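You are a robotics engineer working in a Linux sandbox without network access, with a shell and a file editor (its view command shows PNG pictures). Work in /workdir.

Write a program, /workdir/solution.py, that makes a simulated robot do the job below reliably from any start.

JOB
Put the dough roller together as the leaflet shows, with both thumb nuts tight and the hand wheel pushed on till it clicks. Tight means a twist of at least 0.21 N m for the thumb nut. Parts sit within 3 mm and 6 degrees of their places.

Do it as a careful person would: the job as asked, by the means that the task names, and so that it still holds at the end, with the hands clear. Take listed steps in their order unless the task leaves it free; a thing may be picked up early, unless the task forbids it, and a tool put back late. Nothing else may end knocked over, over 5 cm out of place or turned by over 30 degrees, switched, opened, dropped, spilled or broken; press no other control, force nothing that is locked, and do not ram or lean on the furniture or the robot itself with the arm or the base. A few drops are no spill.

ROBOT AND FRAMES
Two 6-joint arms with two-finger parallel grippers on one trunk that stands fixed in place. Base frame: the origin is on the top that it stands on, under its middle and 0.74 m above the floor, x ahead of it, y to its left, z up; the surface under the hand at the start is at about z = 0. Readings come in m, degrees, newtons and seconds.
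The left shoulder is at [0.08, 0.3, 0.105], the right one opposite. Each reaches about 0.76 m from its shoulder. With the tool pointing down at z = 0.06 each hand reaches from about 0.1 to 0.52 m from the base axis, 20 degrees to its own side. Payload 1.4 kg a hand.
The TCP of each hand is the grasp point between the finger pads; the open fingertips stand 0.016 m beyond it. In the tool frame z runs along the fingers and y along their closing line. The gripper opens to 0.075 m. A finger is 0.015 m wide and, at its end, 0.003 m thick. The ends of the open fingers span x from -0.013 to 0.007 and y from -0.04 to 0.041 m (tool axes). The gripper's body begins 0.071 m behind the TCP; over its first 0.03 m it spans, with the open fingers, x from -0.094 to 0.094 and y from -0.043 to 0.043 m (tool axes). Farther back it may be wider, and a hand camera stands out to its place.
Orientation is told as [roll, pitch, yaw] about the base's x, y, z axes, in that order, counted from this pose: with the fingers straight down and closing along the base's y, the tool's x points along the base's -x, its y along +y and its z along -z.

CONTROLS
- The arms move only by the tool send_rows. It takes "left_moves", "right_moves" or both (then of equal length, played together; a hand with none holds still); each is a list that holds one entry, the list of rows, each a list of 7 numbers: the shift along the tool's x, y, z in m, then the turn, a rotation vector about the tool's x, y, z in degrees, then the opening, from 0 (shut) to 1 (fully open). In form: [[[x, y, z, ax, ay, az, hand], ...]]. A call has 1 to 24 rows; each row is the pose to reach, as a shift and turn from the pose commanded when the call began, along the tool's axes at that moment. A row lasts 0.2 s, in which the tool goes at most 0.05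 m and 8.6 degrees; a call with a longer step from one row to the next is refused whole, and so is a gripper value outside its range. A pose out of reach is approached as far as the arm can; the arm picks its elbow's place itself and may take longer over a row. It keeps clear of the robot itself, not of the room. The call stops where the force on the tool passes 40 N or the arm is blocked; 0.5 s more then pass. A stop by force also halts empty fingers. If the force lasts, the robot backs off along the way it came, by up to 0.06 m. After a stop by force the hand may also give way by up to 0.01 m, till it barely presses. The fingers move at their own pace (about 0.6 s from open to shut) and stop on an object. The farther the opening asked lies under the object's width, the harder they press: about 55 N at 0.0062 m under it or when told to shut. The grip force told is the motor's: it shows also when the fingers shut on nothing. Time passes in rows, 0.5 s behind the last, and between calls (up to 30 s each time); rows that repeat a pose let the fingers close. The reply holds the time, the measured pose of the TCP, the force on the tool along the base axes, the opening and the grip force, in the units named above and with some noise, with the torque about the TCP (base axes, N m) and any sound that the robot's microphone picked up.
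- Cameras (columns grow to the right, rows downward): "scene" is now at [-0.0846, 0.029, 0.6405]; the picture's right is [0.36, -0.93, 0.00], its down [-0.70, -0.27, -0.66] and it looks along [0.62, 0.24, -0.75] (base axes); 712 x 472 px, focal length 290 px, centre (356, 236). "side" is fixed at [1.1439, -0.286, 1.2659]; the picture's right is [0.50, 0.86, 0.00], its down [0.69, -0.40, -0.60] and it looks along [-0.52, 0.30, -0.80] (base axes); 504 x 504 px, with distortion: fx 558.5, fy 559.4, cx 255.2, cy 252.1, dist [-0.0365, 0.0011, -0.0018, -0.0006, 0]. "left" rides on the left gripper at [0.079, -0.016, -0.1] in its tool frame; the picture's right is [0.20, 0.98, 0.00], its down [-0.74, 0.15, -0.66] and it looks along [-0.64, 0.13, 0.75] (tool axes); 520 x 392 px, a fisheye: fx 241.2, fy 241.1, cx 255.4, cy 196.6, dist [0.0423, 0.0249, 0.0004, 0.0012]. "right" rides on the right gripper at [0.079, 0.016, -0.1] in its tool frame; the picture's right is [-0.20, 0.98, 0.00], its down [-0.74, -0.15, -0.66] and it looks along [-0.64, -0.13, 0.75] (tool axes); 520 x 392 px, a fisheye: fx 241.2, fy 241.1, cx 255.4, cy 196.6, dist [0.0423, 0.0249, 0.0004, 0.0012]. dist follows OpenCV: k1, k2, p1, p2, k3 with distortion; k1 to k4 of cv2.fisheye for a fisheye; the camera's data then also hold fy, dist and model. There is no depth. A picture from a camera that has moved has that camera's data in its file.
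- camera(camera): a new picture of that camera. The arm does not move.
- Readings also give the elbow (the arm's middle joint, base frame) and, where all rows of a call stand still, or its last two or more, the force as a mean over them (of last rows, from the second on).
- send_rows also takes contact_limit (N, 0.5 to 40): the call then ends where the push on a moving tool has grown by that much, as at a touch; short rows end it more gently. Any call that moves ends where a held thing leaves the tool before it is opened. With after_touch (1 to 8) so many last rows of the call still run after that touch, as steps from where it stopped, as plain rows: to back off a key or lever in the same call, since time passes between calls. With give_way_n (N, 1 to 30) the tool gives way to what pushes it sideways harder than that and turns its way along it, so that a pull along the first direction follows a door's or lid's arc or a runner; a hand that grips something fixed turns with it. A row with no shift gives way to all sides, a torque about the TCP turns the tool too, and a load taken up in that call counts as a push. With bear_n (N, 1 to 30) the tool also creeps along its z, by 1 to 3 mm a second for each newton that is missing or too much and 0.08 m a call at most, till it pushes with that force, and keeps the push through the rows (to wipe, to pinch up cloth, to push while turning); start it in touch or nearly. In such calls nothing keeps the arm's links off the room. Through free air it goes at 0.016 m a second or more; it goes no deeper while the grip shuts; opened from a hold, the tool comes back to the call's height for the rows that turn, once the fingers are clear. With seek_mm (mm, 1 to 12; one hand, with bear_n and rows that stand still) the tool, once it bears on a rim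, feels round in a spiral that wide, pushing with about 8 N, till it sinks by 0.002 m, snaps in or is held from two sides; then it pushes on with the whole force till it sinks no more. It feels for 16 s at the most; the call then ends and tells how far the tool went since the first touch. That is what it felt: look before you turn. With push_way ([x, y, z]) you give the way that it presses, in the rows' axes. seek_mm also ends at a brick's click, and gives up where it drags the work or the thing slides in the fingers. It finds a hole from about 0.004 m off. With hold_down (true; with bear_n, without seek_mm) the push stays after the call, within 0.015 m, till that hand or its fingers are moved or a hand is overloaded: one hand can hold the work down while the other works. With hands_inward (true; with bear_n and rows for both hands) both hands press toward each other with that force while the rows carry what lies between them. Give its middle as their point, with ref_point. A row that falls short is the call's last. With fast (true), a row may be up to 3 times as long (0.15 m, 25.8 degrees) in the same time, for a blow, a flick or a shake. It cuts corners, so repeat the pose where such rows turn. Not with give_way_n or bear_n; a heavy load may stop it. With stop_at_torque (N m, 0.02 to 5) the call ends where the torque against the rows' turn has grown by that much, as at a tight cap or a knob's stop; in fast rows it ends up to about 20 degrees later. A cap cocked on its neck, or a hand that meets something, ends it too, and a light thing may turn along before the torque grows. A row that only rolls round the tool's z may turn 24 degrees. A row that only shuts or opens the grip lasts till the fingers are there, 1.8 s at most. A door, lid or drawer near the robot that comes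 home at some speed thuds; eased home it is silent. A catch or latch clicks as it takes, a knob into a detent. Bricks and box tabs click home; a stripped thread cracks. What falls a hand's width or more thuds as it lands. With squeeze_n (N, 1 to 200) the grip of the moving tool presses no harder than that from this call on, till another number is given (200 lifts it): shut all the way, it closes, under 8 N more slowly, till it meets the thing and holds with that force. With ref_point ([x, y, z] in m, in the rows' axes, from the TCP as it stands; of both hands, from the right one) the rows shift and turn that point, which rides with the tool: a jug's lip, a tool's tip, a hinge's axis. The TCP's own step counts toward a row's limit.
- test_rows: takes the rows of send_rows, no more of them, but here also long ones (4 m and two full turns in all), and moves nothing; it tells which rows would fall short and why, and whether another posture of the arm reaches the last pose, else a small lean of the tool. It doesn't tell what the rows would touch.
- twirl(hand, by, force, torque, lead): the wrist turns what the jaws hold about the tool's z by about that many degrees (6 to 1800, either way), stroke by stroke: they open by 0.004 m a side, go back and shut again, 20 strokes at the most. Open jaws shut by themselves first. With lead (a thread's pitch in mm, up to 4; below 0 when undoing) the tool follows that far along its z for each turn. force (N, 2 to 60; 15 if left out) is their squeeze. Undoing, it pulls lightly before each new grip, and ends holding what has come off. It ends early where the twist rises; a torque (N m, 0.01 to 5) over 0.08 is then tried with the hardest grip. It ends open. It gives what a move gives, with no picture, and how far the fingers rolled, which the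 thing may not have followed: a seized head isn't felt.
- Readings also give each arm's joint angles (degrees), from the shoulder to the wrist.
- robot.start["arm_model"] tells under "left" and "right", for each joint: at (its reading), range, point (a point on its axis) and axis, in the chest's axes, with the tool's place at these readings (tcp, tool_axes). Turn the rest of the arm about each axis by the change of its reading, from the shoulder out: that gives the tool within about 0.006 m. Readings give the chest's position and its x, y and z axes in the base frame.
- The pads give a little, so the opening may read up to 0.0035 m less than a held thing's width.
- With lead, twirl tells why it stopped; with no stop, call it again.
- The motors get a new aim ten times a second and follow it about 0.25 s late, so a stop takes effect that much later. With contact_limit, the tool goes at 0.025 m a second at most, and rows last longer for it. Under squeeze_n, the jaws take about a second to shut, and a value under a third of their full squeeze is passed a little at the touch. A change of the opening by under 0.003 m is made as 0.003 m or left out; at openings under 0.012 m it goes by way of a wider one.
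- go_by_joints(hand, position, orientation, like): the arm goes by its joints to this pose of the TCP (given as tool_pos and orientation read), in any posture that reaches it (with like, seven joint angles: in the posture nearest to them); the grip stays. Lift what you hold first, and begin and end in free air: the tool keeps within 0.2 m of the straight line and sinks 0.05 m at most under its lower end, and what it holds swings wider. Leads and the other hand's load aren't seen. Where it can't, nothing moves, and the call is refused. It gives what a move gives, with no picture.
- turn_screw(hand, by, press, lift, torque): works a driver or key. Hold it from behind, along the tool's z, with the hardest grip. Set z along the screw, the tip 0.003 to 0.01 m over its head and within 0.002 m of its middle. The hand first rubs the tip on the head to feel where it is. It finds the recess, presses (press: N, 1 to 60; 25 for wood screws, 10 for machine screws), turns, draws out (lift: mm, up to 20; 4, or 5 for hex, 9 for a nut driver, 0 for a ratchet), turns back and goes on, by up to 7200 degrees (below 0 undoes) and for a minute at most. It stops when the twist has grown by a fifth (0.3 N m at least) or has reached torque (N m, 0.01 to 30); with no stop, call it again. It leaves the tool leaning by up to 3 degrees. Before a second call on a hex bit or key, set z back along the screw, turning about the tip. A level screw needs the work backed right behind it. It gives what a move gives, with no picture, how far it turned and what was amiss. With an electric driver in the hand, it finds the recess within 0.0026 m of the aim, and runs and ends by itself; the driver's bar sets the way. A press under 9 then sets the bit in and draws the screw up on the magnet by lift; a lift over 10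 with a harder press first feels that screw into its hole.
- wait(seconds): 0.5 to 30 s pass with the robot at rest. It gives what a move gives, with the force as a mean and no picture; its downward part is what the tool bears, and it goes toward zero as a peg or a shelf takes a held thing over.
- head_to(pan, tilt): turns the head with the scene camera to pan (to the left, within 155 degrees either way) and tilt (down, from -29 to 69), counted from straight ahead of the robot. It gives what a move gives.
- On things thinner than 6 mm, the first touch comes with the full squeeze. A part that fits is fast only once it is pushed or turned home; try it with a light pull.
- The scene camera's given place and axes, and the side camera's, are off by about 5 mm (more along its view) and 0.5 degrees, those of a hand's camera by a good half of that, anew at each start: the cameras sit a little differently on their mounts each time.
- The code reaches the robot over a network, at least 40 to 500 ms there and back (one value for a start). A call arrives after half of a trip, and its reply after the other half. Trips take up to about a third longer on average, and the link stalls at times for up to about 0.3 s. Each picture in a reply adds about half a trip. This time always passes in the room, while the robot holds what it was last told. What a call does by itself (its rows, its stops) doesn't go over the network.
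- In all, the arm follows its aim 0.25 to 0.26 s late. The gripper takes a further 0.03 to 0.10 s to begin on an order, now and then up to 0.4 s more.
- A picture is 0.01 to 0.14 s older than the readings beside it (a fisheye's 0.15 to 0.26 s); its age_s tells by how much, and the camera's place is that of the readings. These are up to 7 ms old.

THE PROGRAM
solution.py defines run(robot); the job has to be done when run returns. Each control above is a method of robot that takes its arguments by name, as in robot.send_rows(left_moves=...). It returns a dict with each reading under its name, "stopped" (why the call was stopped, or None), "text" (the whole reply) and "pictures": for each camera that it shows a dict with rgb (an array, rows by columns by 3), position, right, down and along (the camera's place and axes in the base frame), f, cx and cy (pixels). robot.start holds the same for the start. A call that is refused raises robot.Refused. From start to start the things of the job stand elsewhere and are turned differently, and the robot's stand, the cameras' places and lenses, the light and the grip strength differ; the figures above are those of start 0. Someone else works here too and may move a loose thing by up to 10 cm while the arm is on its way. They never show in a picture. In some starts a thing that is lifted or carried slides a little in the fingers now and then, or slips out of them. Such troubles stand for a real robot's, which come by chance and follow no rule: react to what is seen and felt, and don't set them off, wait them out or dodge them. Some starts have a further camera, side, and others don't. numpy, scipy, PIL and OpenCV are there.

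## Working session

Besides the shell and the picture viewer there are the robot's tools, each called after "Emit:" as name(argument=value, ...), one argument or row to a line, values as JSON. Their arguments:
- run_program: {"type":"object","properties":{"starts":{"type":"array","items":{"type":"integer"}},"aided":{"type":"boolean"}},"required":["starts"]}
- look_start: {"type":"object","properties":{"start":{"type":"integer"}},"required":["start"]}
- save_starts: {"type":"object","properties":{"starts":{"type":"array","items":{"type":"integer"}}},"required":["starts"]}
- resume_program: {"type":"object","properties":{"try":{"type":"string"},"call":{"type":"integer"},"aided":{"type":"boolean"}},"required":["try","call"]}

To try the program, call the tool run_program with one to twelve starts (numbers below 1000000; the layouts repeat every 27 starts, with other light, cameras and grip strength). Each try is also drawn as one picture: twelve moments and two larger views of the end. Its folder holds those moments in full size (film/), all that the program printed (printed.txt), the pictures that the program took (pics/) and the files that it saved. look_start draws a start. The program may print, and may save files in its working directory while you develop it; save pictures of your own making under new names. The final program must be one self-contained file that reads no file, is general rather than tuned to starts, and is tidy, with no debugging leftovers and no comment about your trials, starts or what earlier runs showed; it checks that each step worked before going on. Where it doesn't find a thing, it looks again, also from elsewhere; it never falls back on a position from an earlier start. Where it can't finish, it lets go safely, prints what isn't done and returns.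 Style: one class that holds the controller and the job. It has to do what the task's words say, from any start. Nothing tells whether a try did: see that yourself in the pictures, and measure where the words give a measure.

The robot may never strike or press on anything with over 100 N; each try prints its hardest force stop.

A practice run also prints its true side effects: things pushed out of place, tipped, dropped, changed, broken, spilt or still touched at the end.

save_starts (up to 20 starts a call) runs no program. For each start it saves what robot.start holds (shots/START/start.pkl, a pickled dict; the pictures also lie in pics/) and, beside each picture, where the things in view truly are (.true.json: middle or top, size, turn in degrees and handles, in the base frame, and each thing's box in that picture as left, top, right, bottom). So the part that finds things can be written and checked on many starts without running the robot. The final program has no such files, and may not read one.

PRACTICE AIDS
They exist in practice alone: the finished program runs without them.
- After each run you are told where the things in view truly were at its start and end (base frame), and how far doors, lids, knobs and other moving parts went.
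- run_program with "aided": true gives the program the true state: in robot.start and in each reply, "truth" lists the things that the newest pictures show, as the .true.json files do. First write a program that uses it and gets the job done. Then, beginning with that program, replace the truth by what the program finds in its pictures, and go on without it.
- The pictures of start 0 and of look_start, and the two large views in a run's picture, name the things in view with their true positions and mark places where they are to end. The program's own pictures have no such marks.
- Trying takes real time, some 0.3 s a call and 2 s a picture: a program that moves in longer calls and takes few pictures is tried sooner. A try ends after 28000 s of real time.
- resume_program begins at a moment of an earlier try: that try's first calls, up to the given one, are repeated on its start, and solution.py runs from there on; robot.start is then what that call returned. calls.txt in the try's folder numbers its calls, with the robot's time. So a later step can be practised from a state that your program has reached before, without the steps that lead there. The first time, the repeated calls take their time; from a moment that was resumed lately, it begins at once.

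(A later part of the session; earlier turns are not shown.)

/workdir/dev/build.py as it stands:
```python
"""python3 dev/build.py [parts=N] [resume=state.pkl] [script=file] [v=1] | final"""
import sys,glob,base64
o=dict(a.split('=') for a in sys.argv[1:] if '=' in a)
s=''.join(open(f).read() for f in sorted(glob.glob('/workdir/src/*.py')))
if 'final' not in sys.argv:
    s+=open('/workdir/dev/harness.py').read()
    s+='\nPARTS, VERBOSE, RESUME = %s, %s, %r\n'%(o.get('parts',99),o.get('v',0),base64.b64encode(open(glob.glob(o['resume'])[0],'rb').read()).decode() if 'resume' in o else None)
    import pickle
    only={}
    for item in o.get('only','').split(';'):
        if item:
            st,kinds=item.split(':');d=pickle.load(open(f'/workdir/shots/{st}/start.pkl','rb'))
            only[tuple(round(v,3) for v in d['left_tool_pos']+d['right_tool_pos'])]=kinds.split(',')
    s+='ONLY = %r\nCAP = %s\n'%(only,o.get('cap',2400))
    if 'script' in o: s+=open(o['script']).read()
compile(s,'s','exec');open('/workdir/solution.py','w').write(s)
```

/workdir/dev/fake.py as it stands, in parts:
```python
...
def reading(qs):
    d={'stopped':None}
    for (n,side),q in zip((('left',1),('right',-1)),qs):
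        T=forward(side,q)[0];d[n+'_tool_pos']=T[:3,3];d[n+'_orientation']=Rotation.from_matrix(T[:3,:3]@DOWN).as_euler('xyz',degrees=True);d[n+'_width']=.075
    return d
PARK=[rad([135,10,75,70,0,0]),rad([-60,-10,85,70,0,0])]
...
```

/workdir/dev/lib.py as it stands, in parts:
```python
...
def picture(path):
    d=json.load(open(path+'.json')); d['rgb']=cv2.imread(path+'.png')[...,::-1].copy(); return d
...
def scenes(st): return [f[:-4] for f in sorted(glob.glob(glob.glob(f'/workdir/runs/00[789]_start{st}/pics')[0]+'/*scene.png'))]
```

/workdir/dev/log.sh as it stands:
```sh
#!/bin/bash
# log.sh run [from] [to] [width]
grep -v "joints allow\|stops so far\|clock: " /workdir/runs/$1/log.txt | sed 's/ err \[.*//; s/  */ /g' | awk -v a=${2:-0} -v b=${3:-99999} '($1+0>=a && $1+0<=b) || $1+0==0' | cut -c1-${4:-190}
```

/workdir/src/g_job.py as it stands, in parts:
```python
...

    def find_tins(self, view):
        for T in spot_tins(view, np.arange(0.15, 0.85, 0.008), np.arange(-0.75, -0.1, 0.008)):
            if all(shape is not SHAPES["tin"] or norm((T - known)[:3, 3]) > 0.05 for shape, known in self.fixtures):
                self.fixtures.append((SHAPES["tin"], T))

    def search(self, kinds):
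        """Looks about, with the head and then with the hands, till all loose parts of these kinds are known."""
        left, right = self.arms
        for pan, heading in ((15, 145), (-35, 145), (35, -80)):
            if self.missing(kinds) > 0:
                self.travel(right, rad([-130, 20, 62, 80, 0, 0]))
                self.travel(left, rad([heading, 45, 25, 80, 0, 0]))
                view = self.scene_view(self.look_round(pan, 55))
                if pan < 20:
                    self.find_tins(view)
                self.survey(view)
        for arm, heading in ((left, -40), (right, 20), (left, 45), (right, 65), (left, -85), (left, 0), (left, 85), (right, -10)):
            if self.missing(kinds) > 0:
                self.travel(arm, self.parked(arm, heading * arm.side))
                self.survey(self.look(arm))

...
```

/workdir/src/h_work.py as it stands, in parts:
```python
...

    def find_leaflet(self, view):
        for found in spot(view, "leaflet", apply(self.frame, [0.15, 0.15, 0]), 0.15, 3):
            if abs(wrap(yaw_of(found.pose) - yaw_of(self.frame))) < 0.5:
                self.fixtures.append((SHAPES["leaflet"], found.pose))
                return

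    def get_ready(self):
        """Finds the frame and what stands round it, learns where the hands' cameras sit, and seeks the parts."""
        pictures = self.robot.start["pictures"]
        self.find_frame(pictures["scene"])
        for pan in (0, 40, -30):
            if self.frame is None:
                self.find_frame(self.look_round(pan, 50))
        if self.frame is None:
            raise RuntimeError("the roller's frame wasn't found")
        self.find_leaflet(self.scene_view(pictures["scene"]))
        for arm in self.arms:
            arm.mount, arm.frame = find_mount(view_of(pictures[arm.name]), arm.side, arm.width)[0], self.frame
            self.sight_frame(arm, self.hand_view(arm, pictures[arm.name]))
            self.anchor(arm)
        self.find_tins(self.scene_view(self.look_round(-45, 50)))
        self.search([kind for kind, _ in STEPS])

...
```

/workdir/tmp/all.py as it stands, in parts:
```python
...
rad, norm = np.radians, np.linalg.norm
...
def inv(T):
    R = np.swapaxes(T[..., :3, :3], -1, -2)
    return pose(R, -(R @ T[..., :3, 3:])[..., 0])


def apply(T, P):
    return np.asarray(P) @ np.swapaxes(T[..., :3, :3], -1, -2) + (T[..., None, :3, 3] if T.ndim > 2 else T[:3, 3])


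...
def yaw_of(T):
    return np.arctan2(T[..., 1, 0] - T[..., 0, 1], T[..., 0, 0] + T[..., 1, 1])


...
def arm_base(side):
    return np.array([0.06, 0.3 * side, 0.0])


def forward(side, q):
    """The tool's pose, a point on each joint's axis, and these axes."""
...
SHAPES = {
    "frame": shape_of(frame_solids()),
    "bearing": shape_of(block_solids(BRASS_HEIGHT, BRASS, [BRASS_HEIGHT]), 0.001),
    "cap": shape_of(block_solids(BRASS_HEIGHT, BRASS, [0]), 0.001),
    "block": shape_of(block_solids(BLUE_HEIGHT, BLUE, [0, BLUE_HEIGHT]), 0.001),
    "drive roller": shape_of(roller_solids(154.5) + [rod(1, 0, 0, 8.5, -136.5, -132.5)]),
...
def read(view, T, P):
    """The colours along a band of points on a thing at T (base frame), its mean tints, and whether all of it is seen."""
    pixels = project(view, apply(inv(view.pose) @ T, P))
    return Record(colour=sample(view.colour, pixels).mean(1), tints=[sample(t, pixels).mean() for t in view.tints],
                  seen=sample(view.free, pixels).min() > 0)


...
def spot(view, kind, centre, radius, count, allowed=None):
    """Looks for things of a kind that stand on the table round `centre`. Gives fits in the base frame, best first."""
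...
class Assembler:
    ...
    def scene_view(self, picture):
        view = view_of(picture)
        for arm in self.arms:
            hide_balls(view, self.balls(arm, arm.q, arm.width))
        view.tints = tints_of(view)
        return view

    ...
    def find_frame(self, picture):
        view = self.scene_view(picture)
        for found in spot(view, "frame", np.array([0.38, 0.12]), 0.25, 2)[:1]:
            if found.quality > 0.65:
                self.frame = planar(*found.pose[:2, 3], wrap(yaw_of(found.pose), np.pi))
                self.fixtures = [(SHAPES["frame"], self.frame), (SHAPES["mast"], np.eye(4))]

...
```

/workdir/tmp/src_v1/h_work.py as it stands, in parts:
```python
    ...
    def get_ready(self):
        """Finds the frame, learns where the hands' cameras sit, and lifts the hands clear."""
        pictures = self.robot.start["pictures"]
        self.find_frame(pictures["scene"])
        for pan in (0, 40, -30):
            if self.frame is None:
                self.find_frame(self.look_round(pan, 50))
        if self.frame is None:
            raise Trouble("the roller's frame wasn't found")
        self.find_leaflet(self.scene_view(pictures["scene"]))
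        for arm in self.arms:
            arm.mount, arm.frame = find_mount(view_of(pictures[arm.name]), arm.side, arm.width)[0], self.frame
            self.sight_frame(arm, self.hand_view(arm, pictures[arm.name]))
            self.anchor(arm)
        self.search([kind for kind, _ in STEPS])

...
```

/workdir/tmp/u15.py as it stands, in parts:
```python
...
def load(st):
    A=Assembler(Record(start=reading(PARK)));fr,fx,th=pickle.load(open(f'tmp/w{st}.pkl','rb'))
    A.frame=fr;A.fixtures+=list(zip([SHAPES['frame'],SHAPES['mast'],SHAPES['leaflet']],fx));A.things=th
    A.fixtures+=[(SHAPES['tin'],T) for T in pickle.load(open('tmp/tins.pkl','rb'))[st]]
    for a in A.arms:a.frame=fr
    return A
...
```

```bash
cd /workdir && cat > tmp/t4.py <<'E'
exec(open('dev/fake.py').read())
for st in range(40):
    d=pickle.load(open(f'shots/{st}/start.pkl','rb'));A=Assembler(Record(start=d));A.find_frame(d['pictures']['scene'])
    v=A.scene_view(d['pictures']['scene'])
    fr,fx,th=pickle.load(open(f'tmp/w{st%27}.pkl','rb'))
    ref=inv(fr)@fx[2]
    o=' '.join('(%4d %4d %3d q%.2f c%.2f n%d)'%(*(inv(A.frame)@f.pose)[:2,3]*1e3,np.degrees(yaw_of(inv(A.frame)@f.pose)),f.quality,f.colour,f.support) for f in spot(v,"leaflet",apply(A.frame,[.15,.15,0]),.15,3))
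    print(st,'ref %4d %4d %3d'%(*ref[:2,3]*1e3,np.degrees(yaw_of(ref))),o,flush=True)
E
time python3 tmp/t4.py
```

```text
0 ref  135  232  -2 ( 228  134  42 q0.37 c0.40 n63) ( -10   -4   0 q0.36 c0.36 n68) ( 165  126 -56 q0.20 c0.29 n41)
1 ref  123  233   0 ( 124  210   0 q0.46 c0.44 n90) (  -5   70   0 q0.40 c0.33 n101) ( 283  189  78 q0.29 c0.31 n43)
2 ref  130  136   3 ( 131  136   3 q0.68 c0.58 n138) (  -8   73  -1 q0.41 c0.37 n92) ( 207  140   4 q0.37 c0.34 n72)
3 ref  142  207   0 ( 188  197 -16 q0.51 c0.48 n85) (  -7   73   0 q0.52 c0.36 n103) (  78  261 -73 q0.48 c0.32 n55)
4 ref  149  216   0 ( 219  199 -22 q0.52 c0.36 n56) (  64  109 -26 q0.37 c0.25 n84) ( -13    0  -7 q0.33 c0.22 n79)
5 ref  124  234   0 ( 124  234   0 q0.86 c0.47 n138) (  65  231 -109 q0.48 c0.41 n35) ( -12   72   0 q0.44 c0.35 n76)
6 ref  136  176   0 ( 132  170   1 q0.66 c0.57 n132) ( 132  267   0 q0.56 c0.36 n103) ( 210  173   4 q0.47 c0.35 n89)
7 ref  146  197   0 ( 147  198   0 q0.79 c0.51 n167) ( 150  286  -1 q0.65 c0.36 n134) ( 241  277  89 q0.59 c0.39 n116)
8 ref  144  176   0 ( 148  176  -1 q0.87 c0.54 n188) ( 315  290  90 q0.62 c0.55 n98) ( 234  297  89 q0.52 c0.53 n99)
9 ref  138  223  -1 ( 135  223  -1 q0.76 c0.54 n144) ( 300  164  85 q0.41 c0.45 n65) (  -9   74  -1 q0.49 c0.35 n94)
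10 ref  149  217   0 ( 217  301  90 q0.64 c0.57 n109) ( 147  216   0 q0.67 c0.47 n143) (  78  263 -78 q0.38 c0.31 n74)
11 ref  126  204   4 ( 289  287  90 q0.56 c0.58 n115) (  14   73  -9 q0.38 c0.26 n89) ( 221  174   6 q0.33 c0.28 n62)
12 ref  118  207   3 (  73   72   0 q0.38 c0.30 n41) ( -12   20  -6 q0.40 c0.26 n56) (   3  314 -96 q0.31 c0.33 n34)
13 ref  127  223   2 ( 127  210   1 q0.52 c0.42 n113) ( 198  306  87 q0.33 c0.35 n45) ( 271  196 -31 q0.30 c0.26 n77)
14 ref  147  215   0 ( 144  207   0 q0.60 c0.44 n101) (  -7    8  -1 q0.39 c0.38 n68) ( 162  -14   9 q0.23 c0.30 n35)
15 ref  123  187   6 ( 126  187   6 q0.55 c0.48 n100) ( 271  275  95 q0.47 c0.52 n61) ( 179  181 -13 q0.41 c0.44 n75)
16 ref  148  215   0 ( 148  215   0 q0.79 c0.45 n160) ( 248  281  88 q0.63 c0.53 n117) ( 151  303  -1 q0.54 c0.33 n109)
17 ref  133  218   2 ( 133  218   2 q0.72 c0.57 n128) ( 258  209 -19 q0.41 c0.34 n70) ( 276  319  96 q0.34 c0.29 n42)
18 ref  130  140   2 ( 130  141   1 q0.81 c0.71 n154) ( 197  146   2 q0.65 c0.42 n89) ( 125  228   2 q0.63 c0.42 n111)
19 ref  148  219   0 ( 150  221   0 q0.96 c0.42 n189) (  78   30 121 q0.41 c0.36 n108) ( 150  149   0 q0.36 c0.31 n82)
20 ref  139  164  -2 ( 140  164  -2 q0.80 c0.57 n185) ( 143  250  -2 q0.60 c0.40 n120) ( 261  177  -1 q0.49 c0.34 n96)
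21 ref  134  193  -1 ( 137  178  -2 q0.67 c0.45 n140) ( 236  292  90 q0.59 c0.40 n84) ( 168  286  89 q0.50 c0.43 n82)
22 ref  130  143   5 ( 132  142   4 q0.91 c0.75 n185) ( 125  230   4 q0.55 c0.41 n111) ( 222  151   4 q0.51 c0.38 n102)
23 ref  134  216   1 ( 132  215   1 q0.76 c0.48 n147) ( 239  137  82 q0.37 c0.32 n77) ( 260  144  42 q0.34 c0.33 n59)
24 ref  150  217   0 ( 147  215   0 q0.81 c0.42 n154) ( 269  173  78 q0.34 c0.28 n46) (  82  178 -76 q0.31 c0.29 n74)
25 ref  127  228   0 ( 131  208   0 q0.31 c0.35 n47) ( 271  191 -36 q0.33 c0.33 n67) ( 284    9  86 q0.24 c0.27 n54)
26 ref  153  225  -1 ( 158  310   0 q0.65 c0.36 n89) ( 232  196 -24 q0.35 c0.36 n68) ( 147  191 -24 q0.31 c0.34 n68)
27 ref  135  232  -2 ( 254  278  90 q0.59 c0.52 n116) ( 241  143  40 q0.32 c0.37 n59) (  -4   68  -1 q0.25 c0.35 n61)
28 ref  123  233   0 ( 134  212  -1 q0.43 c0.38 n85) (  -1   71  -1 q0.39 c0.32 n98) ( 144  132  -8 q0.24 c0.30 n46)
29 ref  130  136   3 ( 129  135   3 q0.66 c0.58 n134) (  -5   72  -1 q0.34 c0.31 n77) ( 181  164 -13 q0.21 c0.29 n40)
30 ref  142  207   0 ( 142  207   1 q0.70 c0.41 n109) (   0   72   0 q0.53 c0.37 n79) (  77  199   0 q0.50 c0.25 n105)
31 ref  149  216   0 ( 150  215   0 q0.77 c0.53 n153) ( 316  162  82 q0.43 c0.35 n73) (   1   74  -5 q0.37 c0.33 n89)
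32 ref  124  234   0 ( 122  232   0 q0.90 c0.34 n99) ( 123  233   0 q0.89 c0.35 n98) (  -8   32   0 q0.30 c0.29 n52)
33 ref  136  176   0 ( 137  181   0 q0.76 c0.54 n158) ( 128  266   0 q0.45 c0.37 n88) ( 131  132  -1 q0.36 c0.32 n76)
34 ref  146  197   0 ( 143  196   1 q0.70 c0.52 n148) ( 223  274  88 q0.58 c0.50 n118) (  -9  276 -70 q0.39 c0.40 n100)
35 ref  144  176   0 ( 146  176   0 q0.85 c0.56 n181) ( 214  281  87 q0.36 c0.42 n71) ( 218  167   8 q0.23 c0.42 n38)
36 ref  138  223  -1 ( 139  224  -1 q0.70 c0.47 n140) (  -2   73   0 q0.45 c0.39 n69) ( 267  205 -24 q0.30 c0.33 n57)
37 ref  149  217   0 ( 149  216   0 q0.78 c0.49 n168) ( 235  301  90 q0.64 c0.61 n114) ( 249  227   0 q0.47 c0.36 n102)
38 ref  126  204   4 ( 144  223   2 q0.85 c0.32 n92) (   1   43  -6 q0.37 c0.39 n87) ( 287  191  78 q0.33 c0.33 n55)
39 ref  118  207   3 (  -4   73  -5 q0.24 c0.33 n48) (   5  324 -95 q0.19 c0.27 n34) (  64  234  58 q0.19 c0.21 n34)
real	0m32.037s
user	0m31.701s
sys	0m0.489s
```

```bash
cd /workdir && python3 - <<'E'
def sub(f,a,b,n=1):
    s=open(f).read();assert a in s,(f,a);open(f,'w').write(s.replace(a,b,n))
f='/workdir/src/h_work.py'
s=open(f).read();i=s.index('    def find_leaflet');j=s.index('    def get_ready')
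open(f,'w').write(s[:i]+s[j:])
sub(f,'''        self.find_leaflet(self.scene_view(pictures["scene"]))\n''','')
sub(f,'''"""Finds the frame and what stands round it, learns''','''"""Finds the frame, learns''')
f='/workdir/src/g_job.py'
sub(f,'''    def find_tins(self, view):''','''    def find_leaflet(self, view):
        if all(shape is not SHAPES["leaflet"] for shape, _ in self.fixtures):
            for found in spot(view, "leaflet", apply(self.frame, [0.15, 0.15, 0]), 0.15, 4):
                T = inv(self.frame) @ found.pose
                if found.quality > 0.5 and abs(yaw_of(T)) < 0.25 and T[0, 3] > 0.1:
                    self.fixtures.append((SHAPES["leaflet"], found.pose))
                    return

    def find_tins(self, view):''')
sub(f,'''                if pan < 20:
                    self.find_tins(view)
''','''                self.find_leaflet(view)
                self.find_tins(view)
''')
E
cat > tmp/t4.py <<'E'
exec(open('dev/fake.py').read())
for st in range(27):
    A=Assembler(Record(start=reading(PARK)));ps=[picture(f) for f in scenes(st)[-3:]];A.find_frame(ps[0])
    v=A.scene_view(ps[0])
    o=' '.join('(%4d %4d %3d q%.2f c%.2f n%d)'%(*(inv(A.frame)@f.pose)[:2,3]*1e3,np.degrees(yaw_of(inv(A.frame)@f.pose)),f.quality,f.colour,f.support) for f in spot(v,"leaflet",apply(A.frame,[.15,.15,0]),.15,3))
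    print(st,o,flush=True)
E
time python3 tmp/t4.py
```

```text
0 ( 134  232  -2 q0.77 c0.50 n216) ( 135  160  -2 q0.54 c0.33 n151) ( 215  135 -63 q0.29 c0.26 n78)
1 ( 121  233   0 q0.81 c0.50 n232) ( 280  278  90 q0.42 c0.29 n126) ( 289  173  81 q0.32 c0.26 n99)
2 ( 132  137   3 q0.83 c0.67 n238) ( 127  224   3 q0.52 c0.38 n149) ( 137   50   2 q0.52 c0.32 n123)
3 ( 137  205   0 q0.81 c0.54 n233) ( 141  295   0 q0.56 c0.33 n161) (  95  259 -73 q0.32 c0.26 n94)
4 ( 149  216   0 q0.79 c0.53 n224) ( 148  304   0 q0.52 c0.33 n137) (  20  312 -61 q0.33 c0.24 n112)
5 ( 127  236   0 q0.79 c0.47 n224) (  33  284  89 q0.51 c0.30 n110) ( 125  105   0 q0.40 c0.29 n115)
6 ( 133  176   0 q0.77 c0.64 n214) ( 269  272  90 q0.48 c0.30 n135) ( 128  267   0 q0.42 c0.35 n116)
7 ( 144  197   0 q0.84 c0.58 n239) ( 144  285   0 q0.58 c0.33 n163) (  -8  280 -70 q0.27 c0.28 n81)
8 ( 143  175   0 q0.91 c0.53 n261) ( 209  293  89 q0.49 c0.39 n151) ( 128  296  90 q0.54 c0.34 n175)
9 ( 140  224  -1 q0.84 c0.60 n237) ( 137  310   0 q0.56 c0.36 n156) ( 137  132   0 q0.50 c0.31 n142)
10 ( 148  216   0 q0.74 c0.49 n214) ( 150  305   0 q0.47 c0.29 n135) ( 241  215   5 q0.25 c0.28 n71)
11 ( 126  204   4 q0.79 c0.44 n230) ( -10   47  -1 q0.37 c0.23 n116) ( 278  195 -25 q0.29 c0.27 n77)
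12 ( 119  208   3 q0.84 c0.55 n246) ( 110  296   4 q0.55 c0.30 n161) ( 121  130   3 q0.55 c0.29 n132)
13 ( 126  223   2 q0.79 c0.45 n217) ( 207  328 -14 q0.38 c0.25 n88) (  30  252  96 q0.39 c0.21 n138)
14 ( 147  215   0 q0.78 c0.54 n216) ( 147  303   0 q0.55 c0.37 n151) ( 160  -19   9 q0.27 c0.24 n62)
15 ( 124  187   6 q0.73 c0.42 n196) ( 278  268  90 q0.44 c0.36 n119) ( 199  267  90 q0.43 c0.34 n123)
16 ( 146  215   0 q0.83 c0.51 n231) ( 222  275  89 q0.50 c0.35 n150) ( 293  286  88 q0.41 c0.36 n119)
17 ( 130  217   2 q0.80 c0.56 n224) ( 129  307   3 q0.56 c0.35 n153) ( 262  284  90 q0.47 c0.33 n136)
18 ( 130  140   2 q0.87 c0.68 n250) ( 129  229   1 q0.51 c0.34 n146) ( 135   23   2 q0.48 c0.34 n114)
19 ( 149  220   0 q0.88 c0.40 n286) ( 129   38 135 q0.46 c0.28 n145) (  81   13 118 q0.32 c0.32 n110)
20 ( 141  164  -2 q0.83 c0.63 n241) ( 142  250  -2 q0.52 c0.34 n146) ( 265  270  85 q0.36 c0.32 n97)
21 ( 137  194  -1 q0.83 c0.54 n240) ( 141  283  -1 q0.57 c0.32 n166) ( 291  295  89 q0.45 c0.39 n129)
22 ( 127  142   5 q0.94 c0.68 n227) ( 135   56   4 q0.62 c0.35 n149) ( 122  231   4 q0.58 c0.37 n169)
23 ( 134  216   1 q0.78 c0.50 n213) ( 132  303   0 q0.55 c0.34 n147) ( 256  119  91 q0.44 c0.30 n128)
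24 ( 150  217   0 q0.89 c0.54 n261) ( 148  305   0 q0.62 c0.39 n182) ( 280  183 -32 q0.33 c0.26 n100)
25 ( 126  228   0 q0.74 c0.40 n212) ( 276  284  83 q0.30 c0.31 n70) ( 168  293  85 q0.28 c0.26 n72)
26 ( 152  225  -1 q0.71 c0.50 n204) ( 216  294  90 q0.50 c0.23 n170) ( 148   64   0 q0.37 c0.33 n108)
real	0m25.321s
user	0m23.044s
sys	0m0.505s
```

```bash
cd /workdir && sed -i 's/if found.quality > 0.5 and abs(yaw_of(T)) < 0.25/if found.quality > 0.63 and abs(yaw_of(T)) < 0.25/' src/g_job.py && grep -n "0.63" src/g_job.py && grep -n "find_leaflet" src/*.py && R='bearing,drive,block,upper,cap'; W='bearing,drive,wheel'
python3 dev/build.py cap=1000 only="0:$R;5:$R;13:$R;2:bridge,nut,strip;8:bridge,nut;17:bridge,nut,strip;6:plate;25:plate;10:plate,bridge;3:$W;19:$W;26:$W" && tail -3 solution.py | cut -c1-300
```

```text
58:                if found.quality > 0.63 and abs(yaw_of(T)) < 0.25 and T[0, 3] > 0.1:
src/g_job.py:54:    def find_leaflet(self, view):
src/g_job.py:75:                self.find_leaflet(view)
PARTS, VERBOSE, RESUME = 99, 0, None
ONLY = {(0.396, 0.292, 0.119, 0.399, -0.294, 0.121): ['bearing', 'drive', 'block', 'upper', 'cap'], (0.4, 0.293, 0.123, 0.399, -0.292, 0.117): ['bearing', 'drive', 'block', 'upper', 'cap'], (0.399, 0.293, 0.115, 0.399, -0.292, 0.122): ['bearing', 'drive', 'block', 'upper', 'cap'], (0.4, 0.292, 0.115
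CAP = 1000
```

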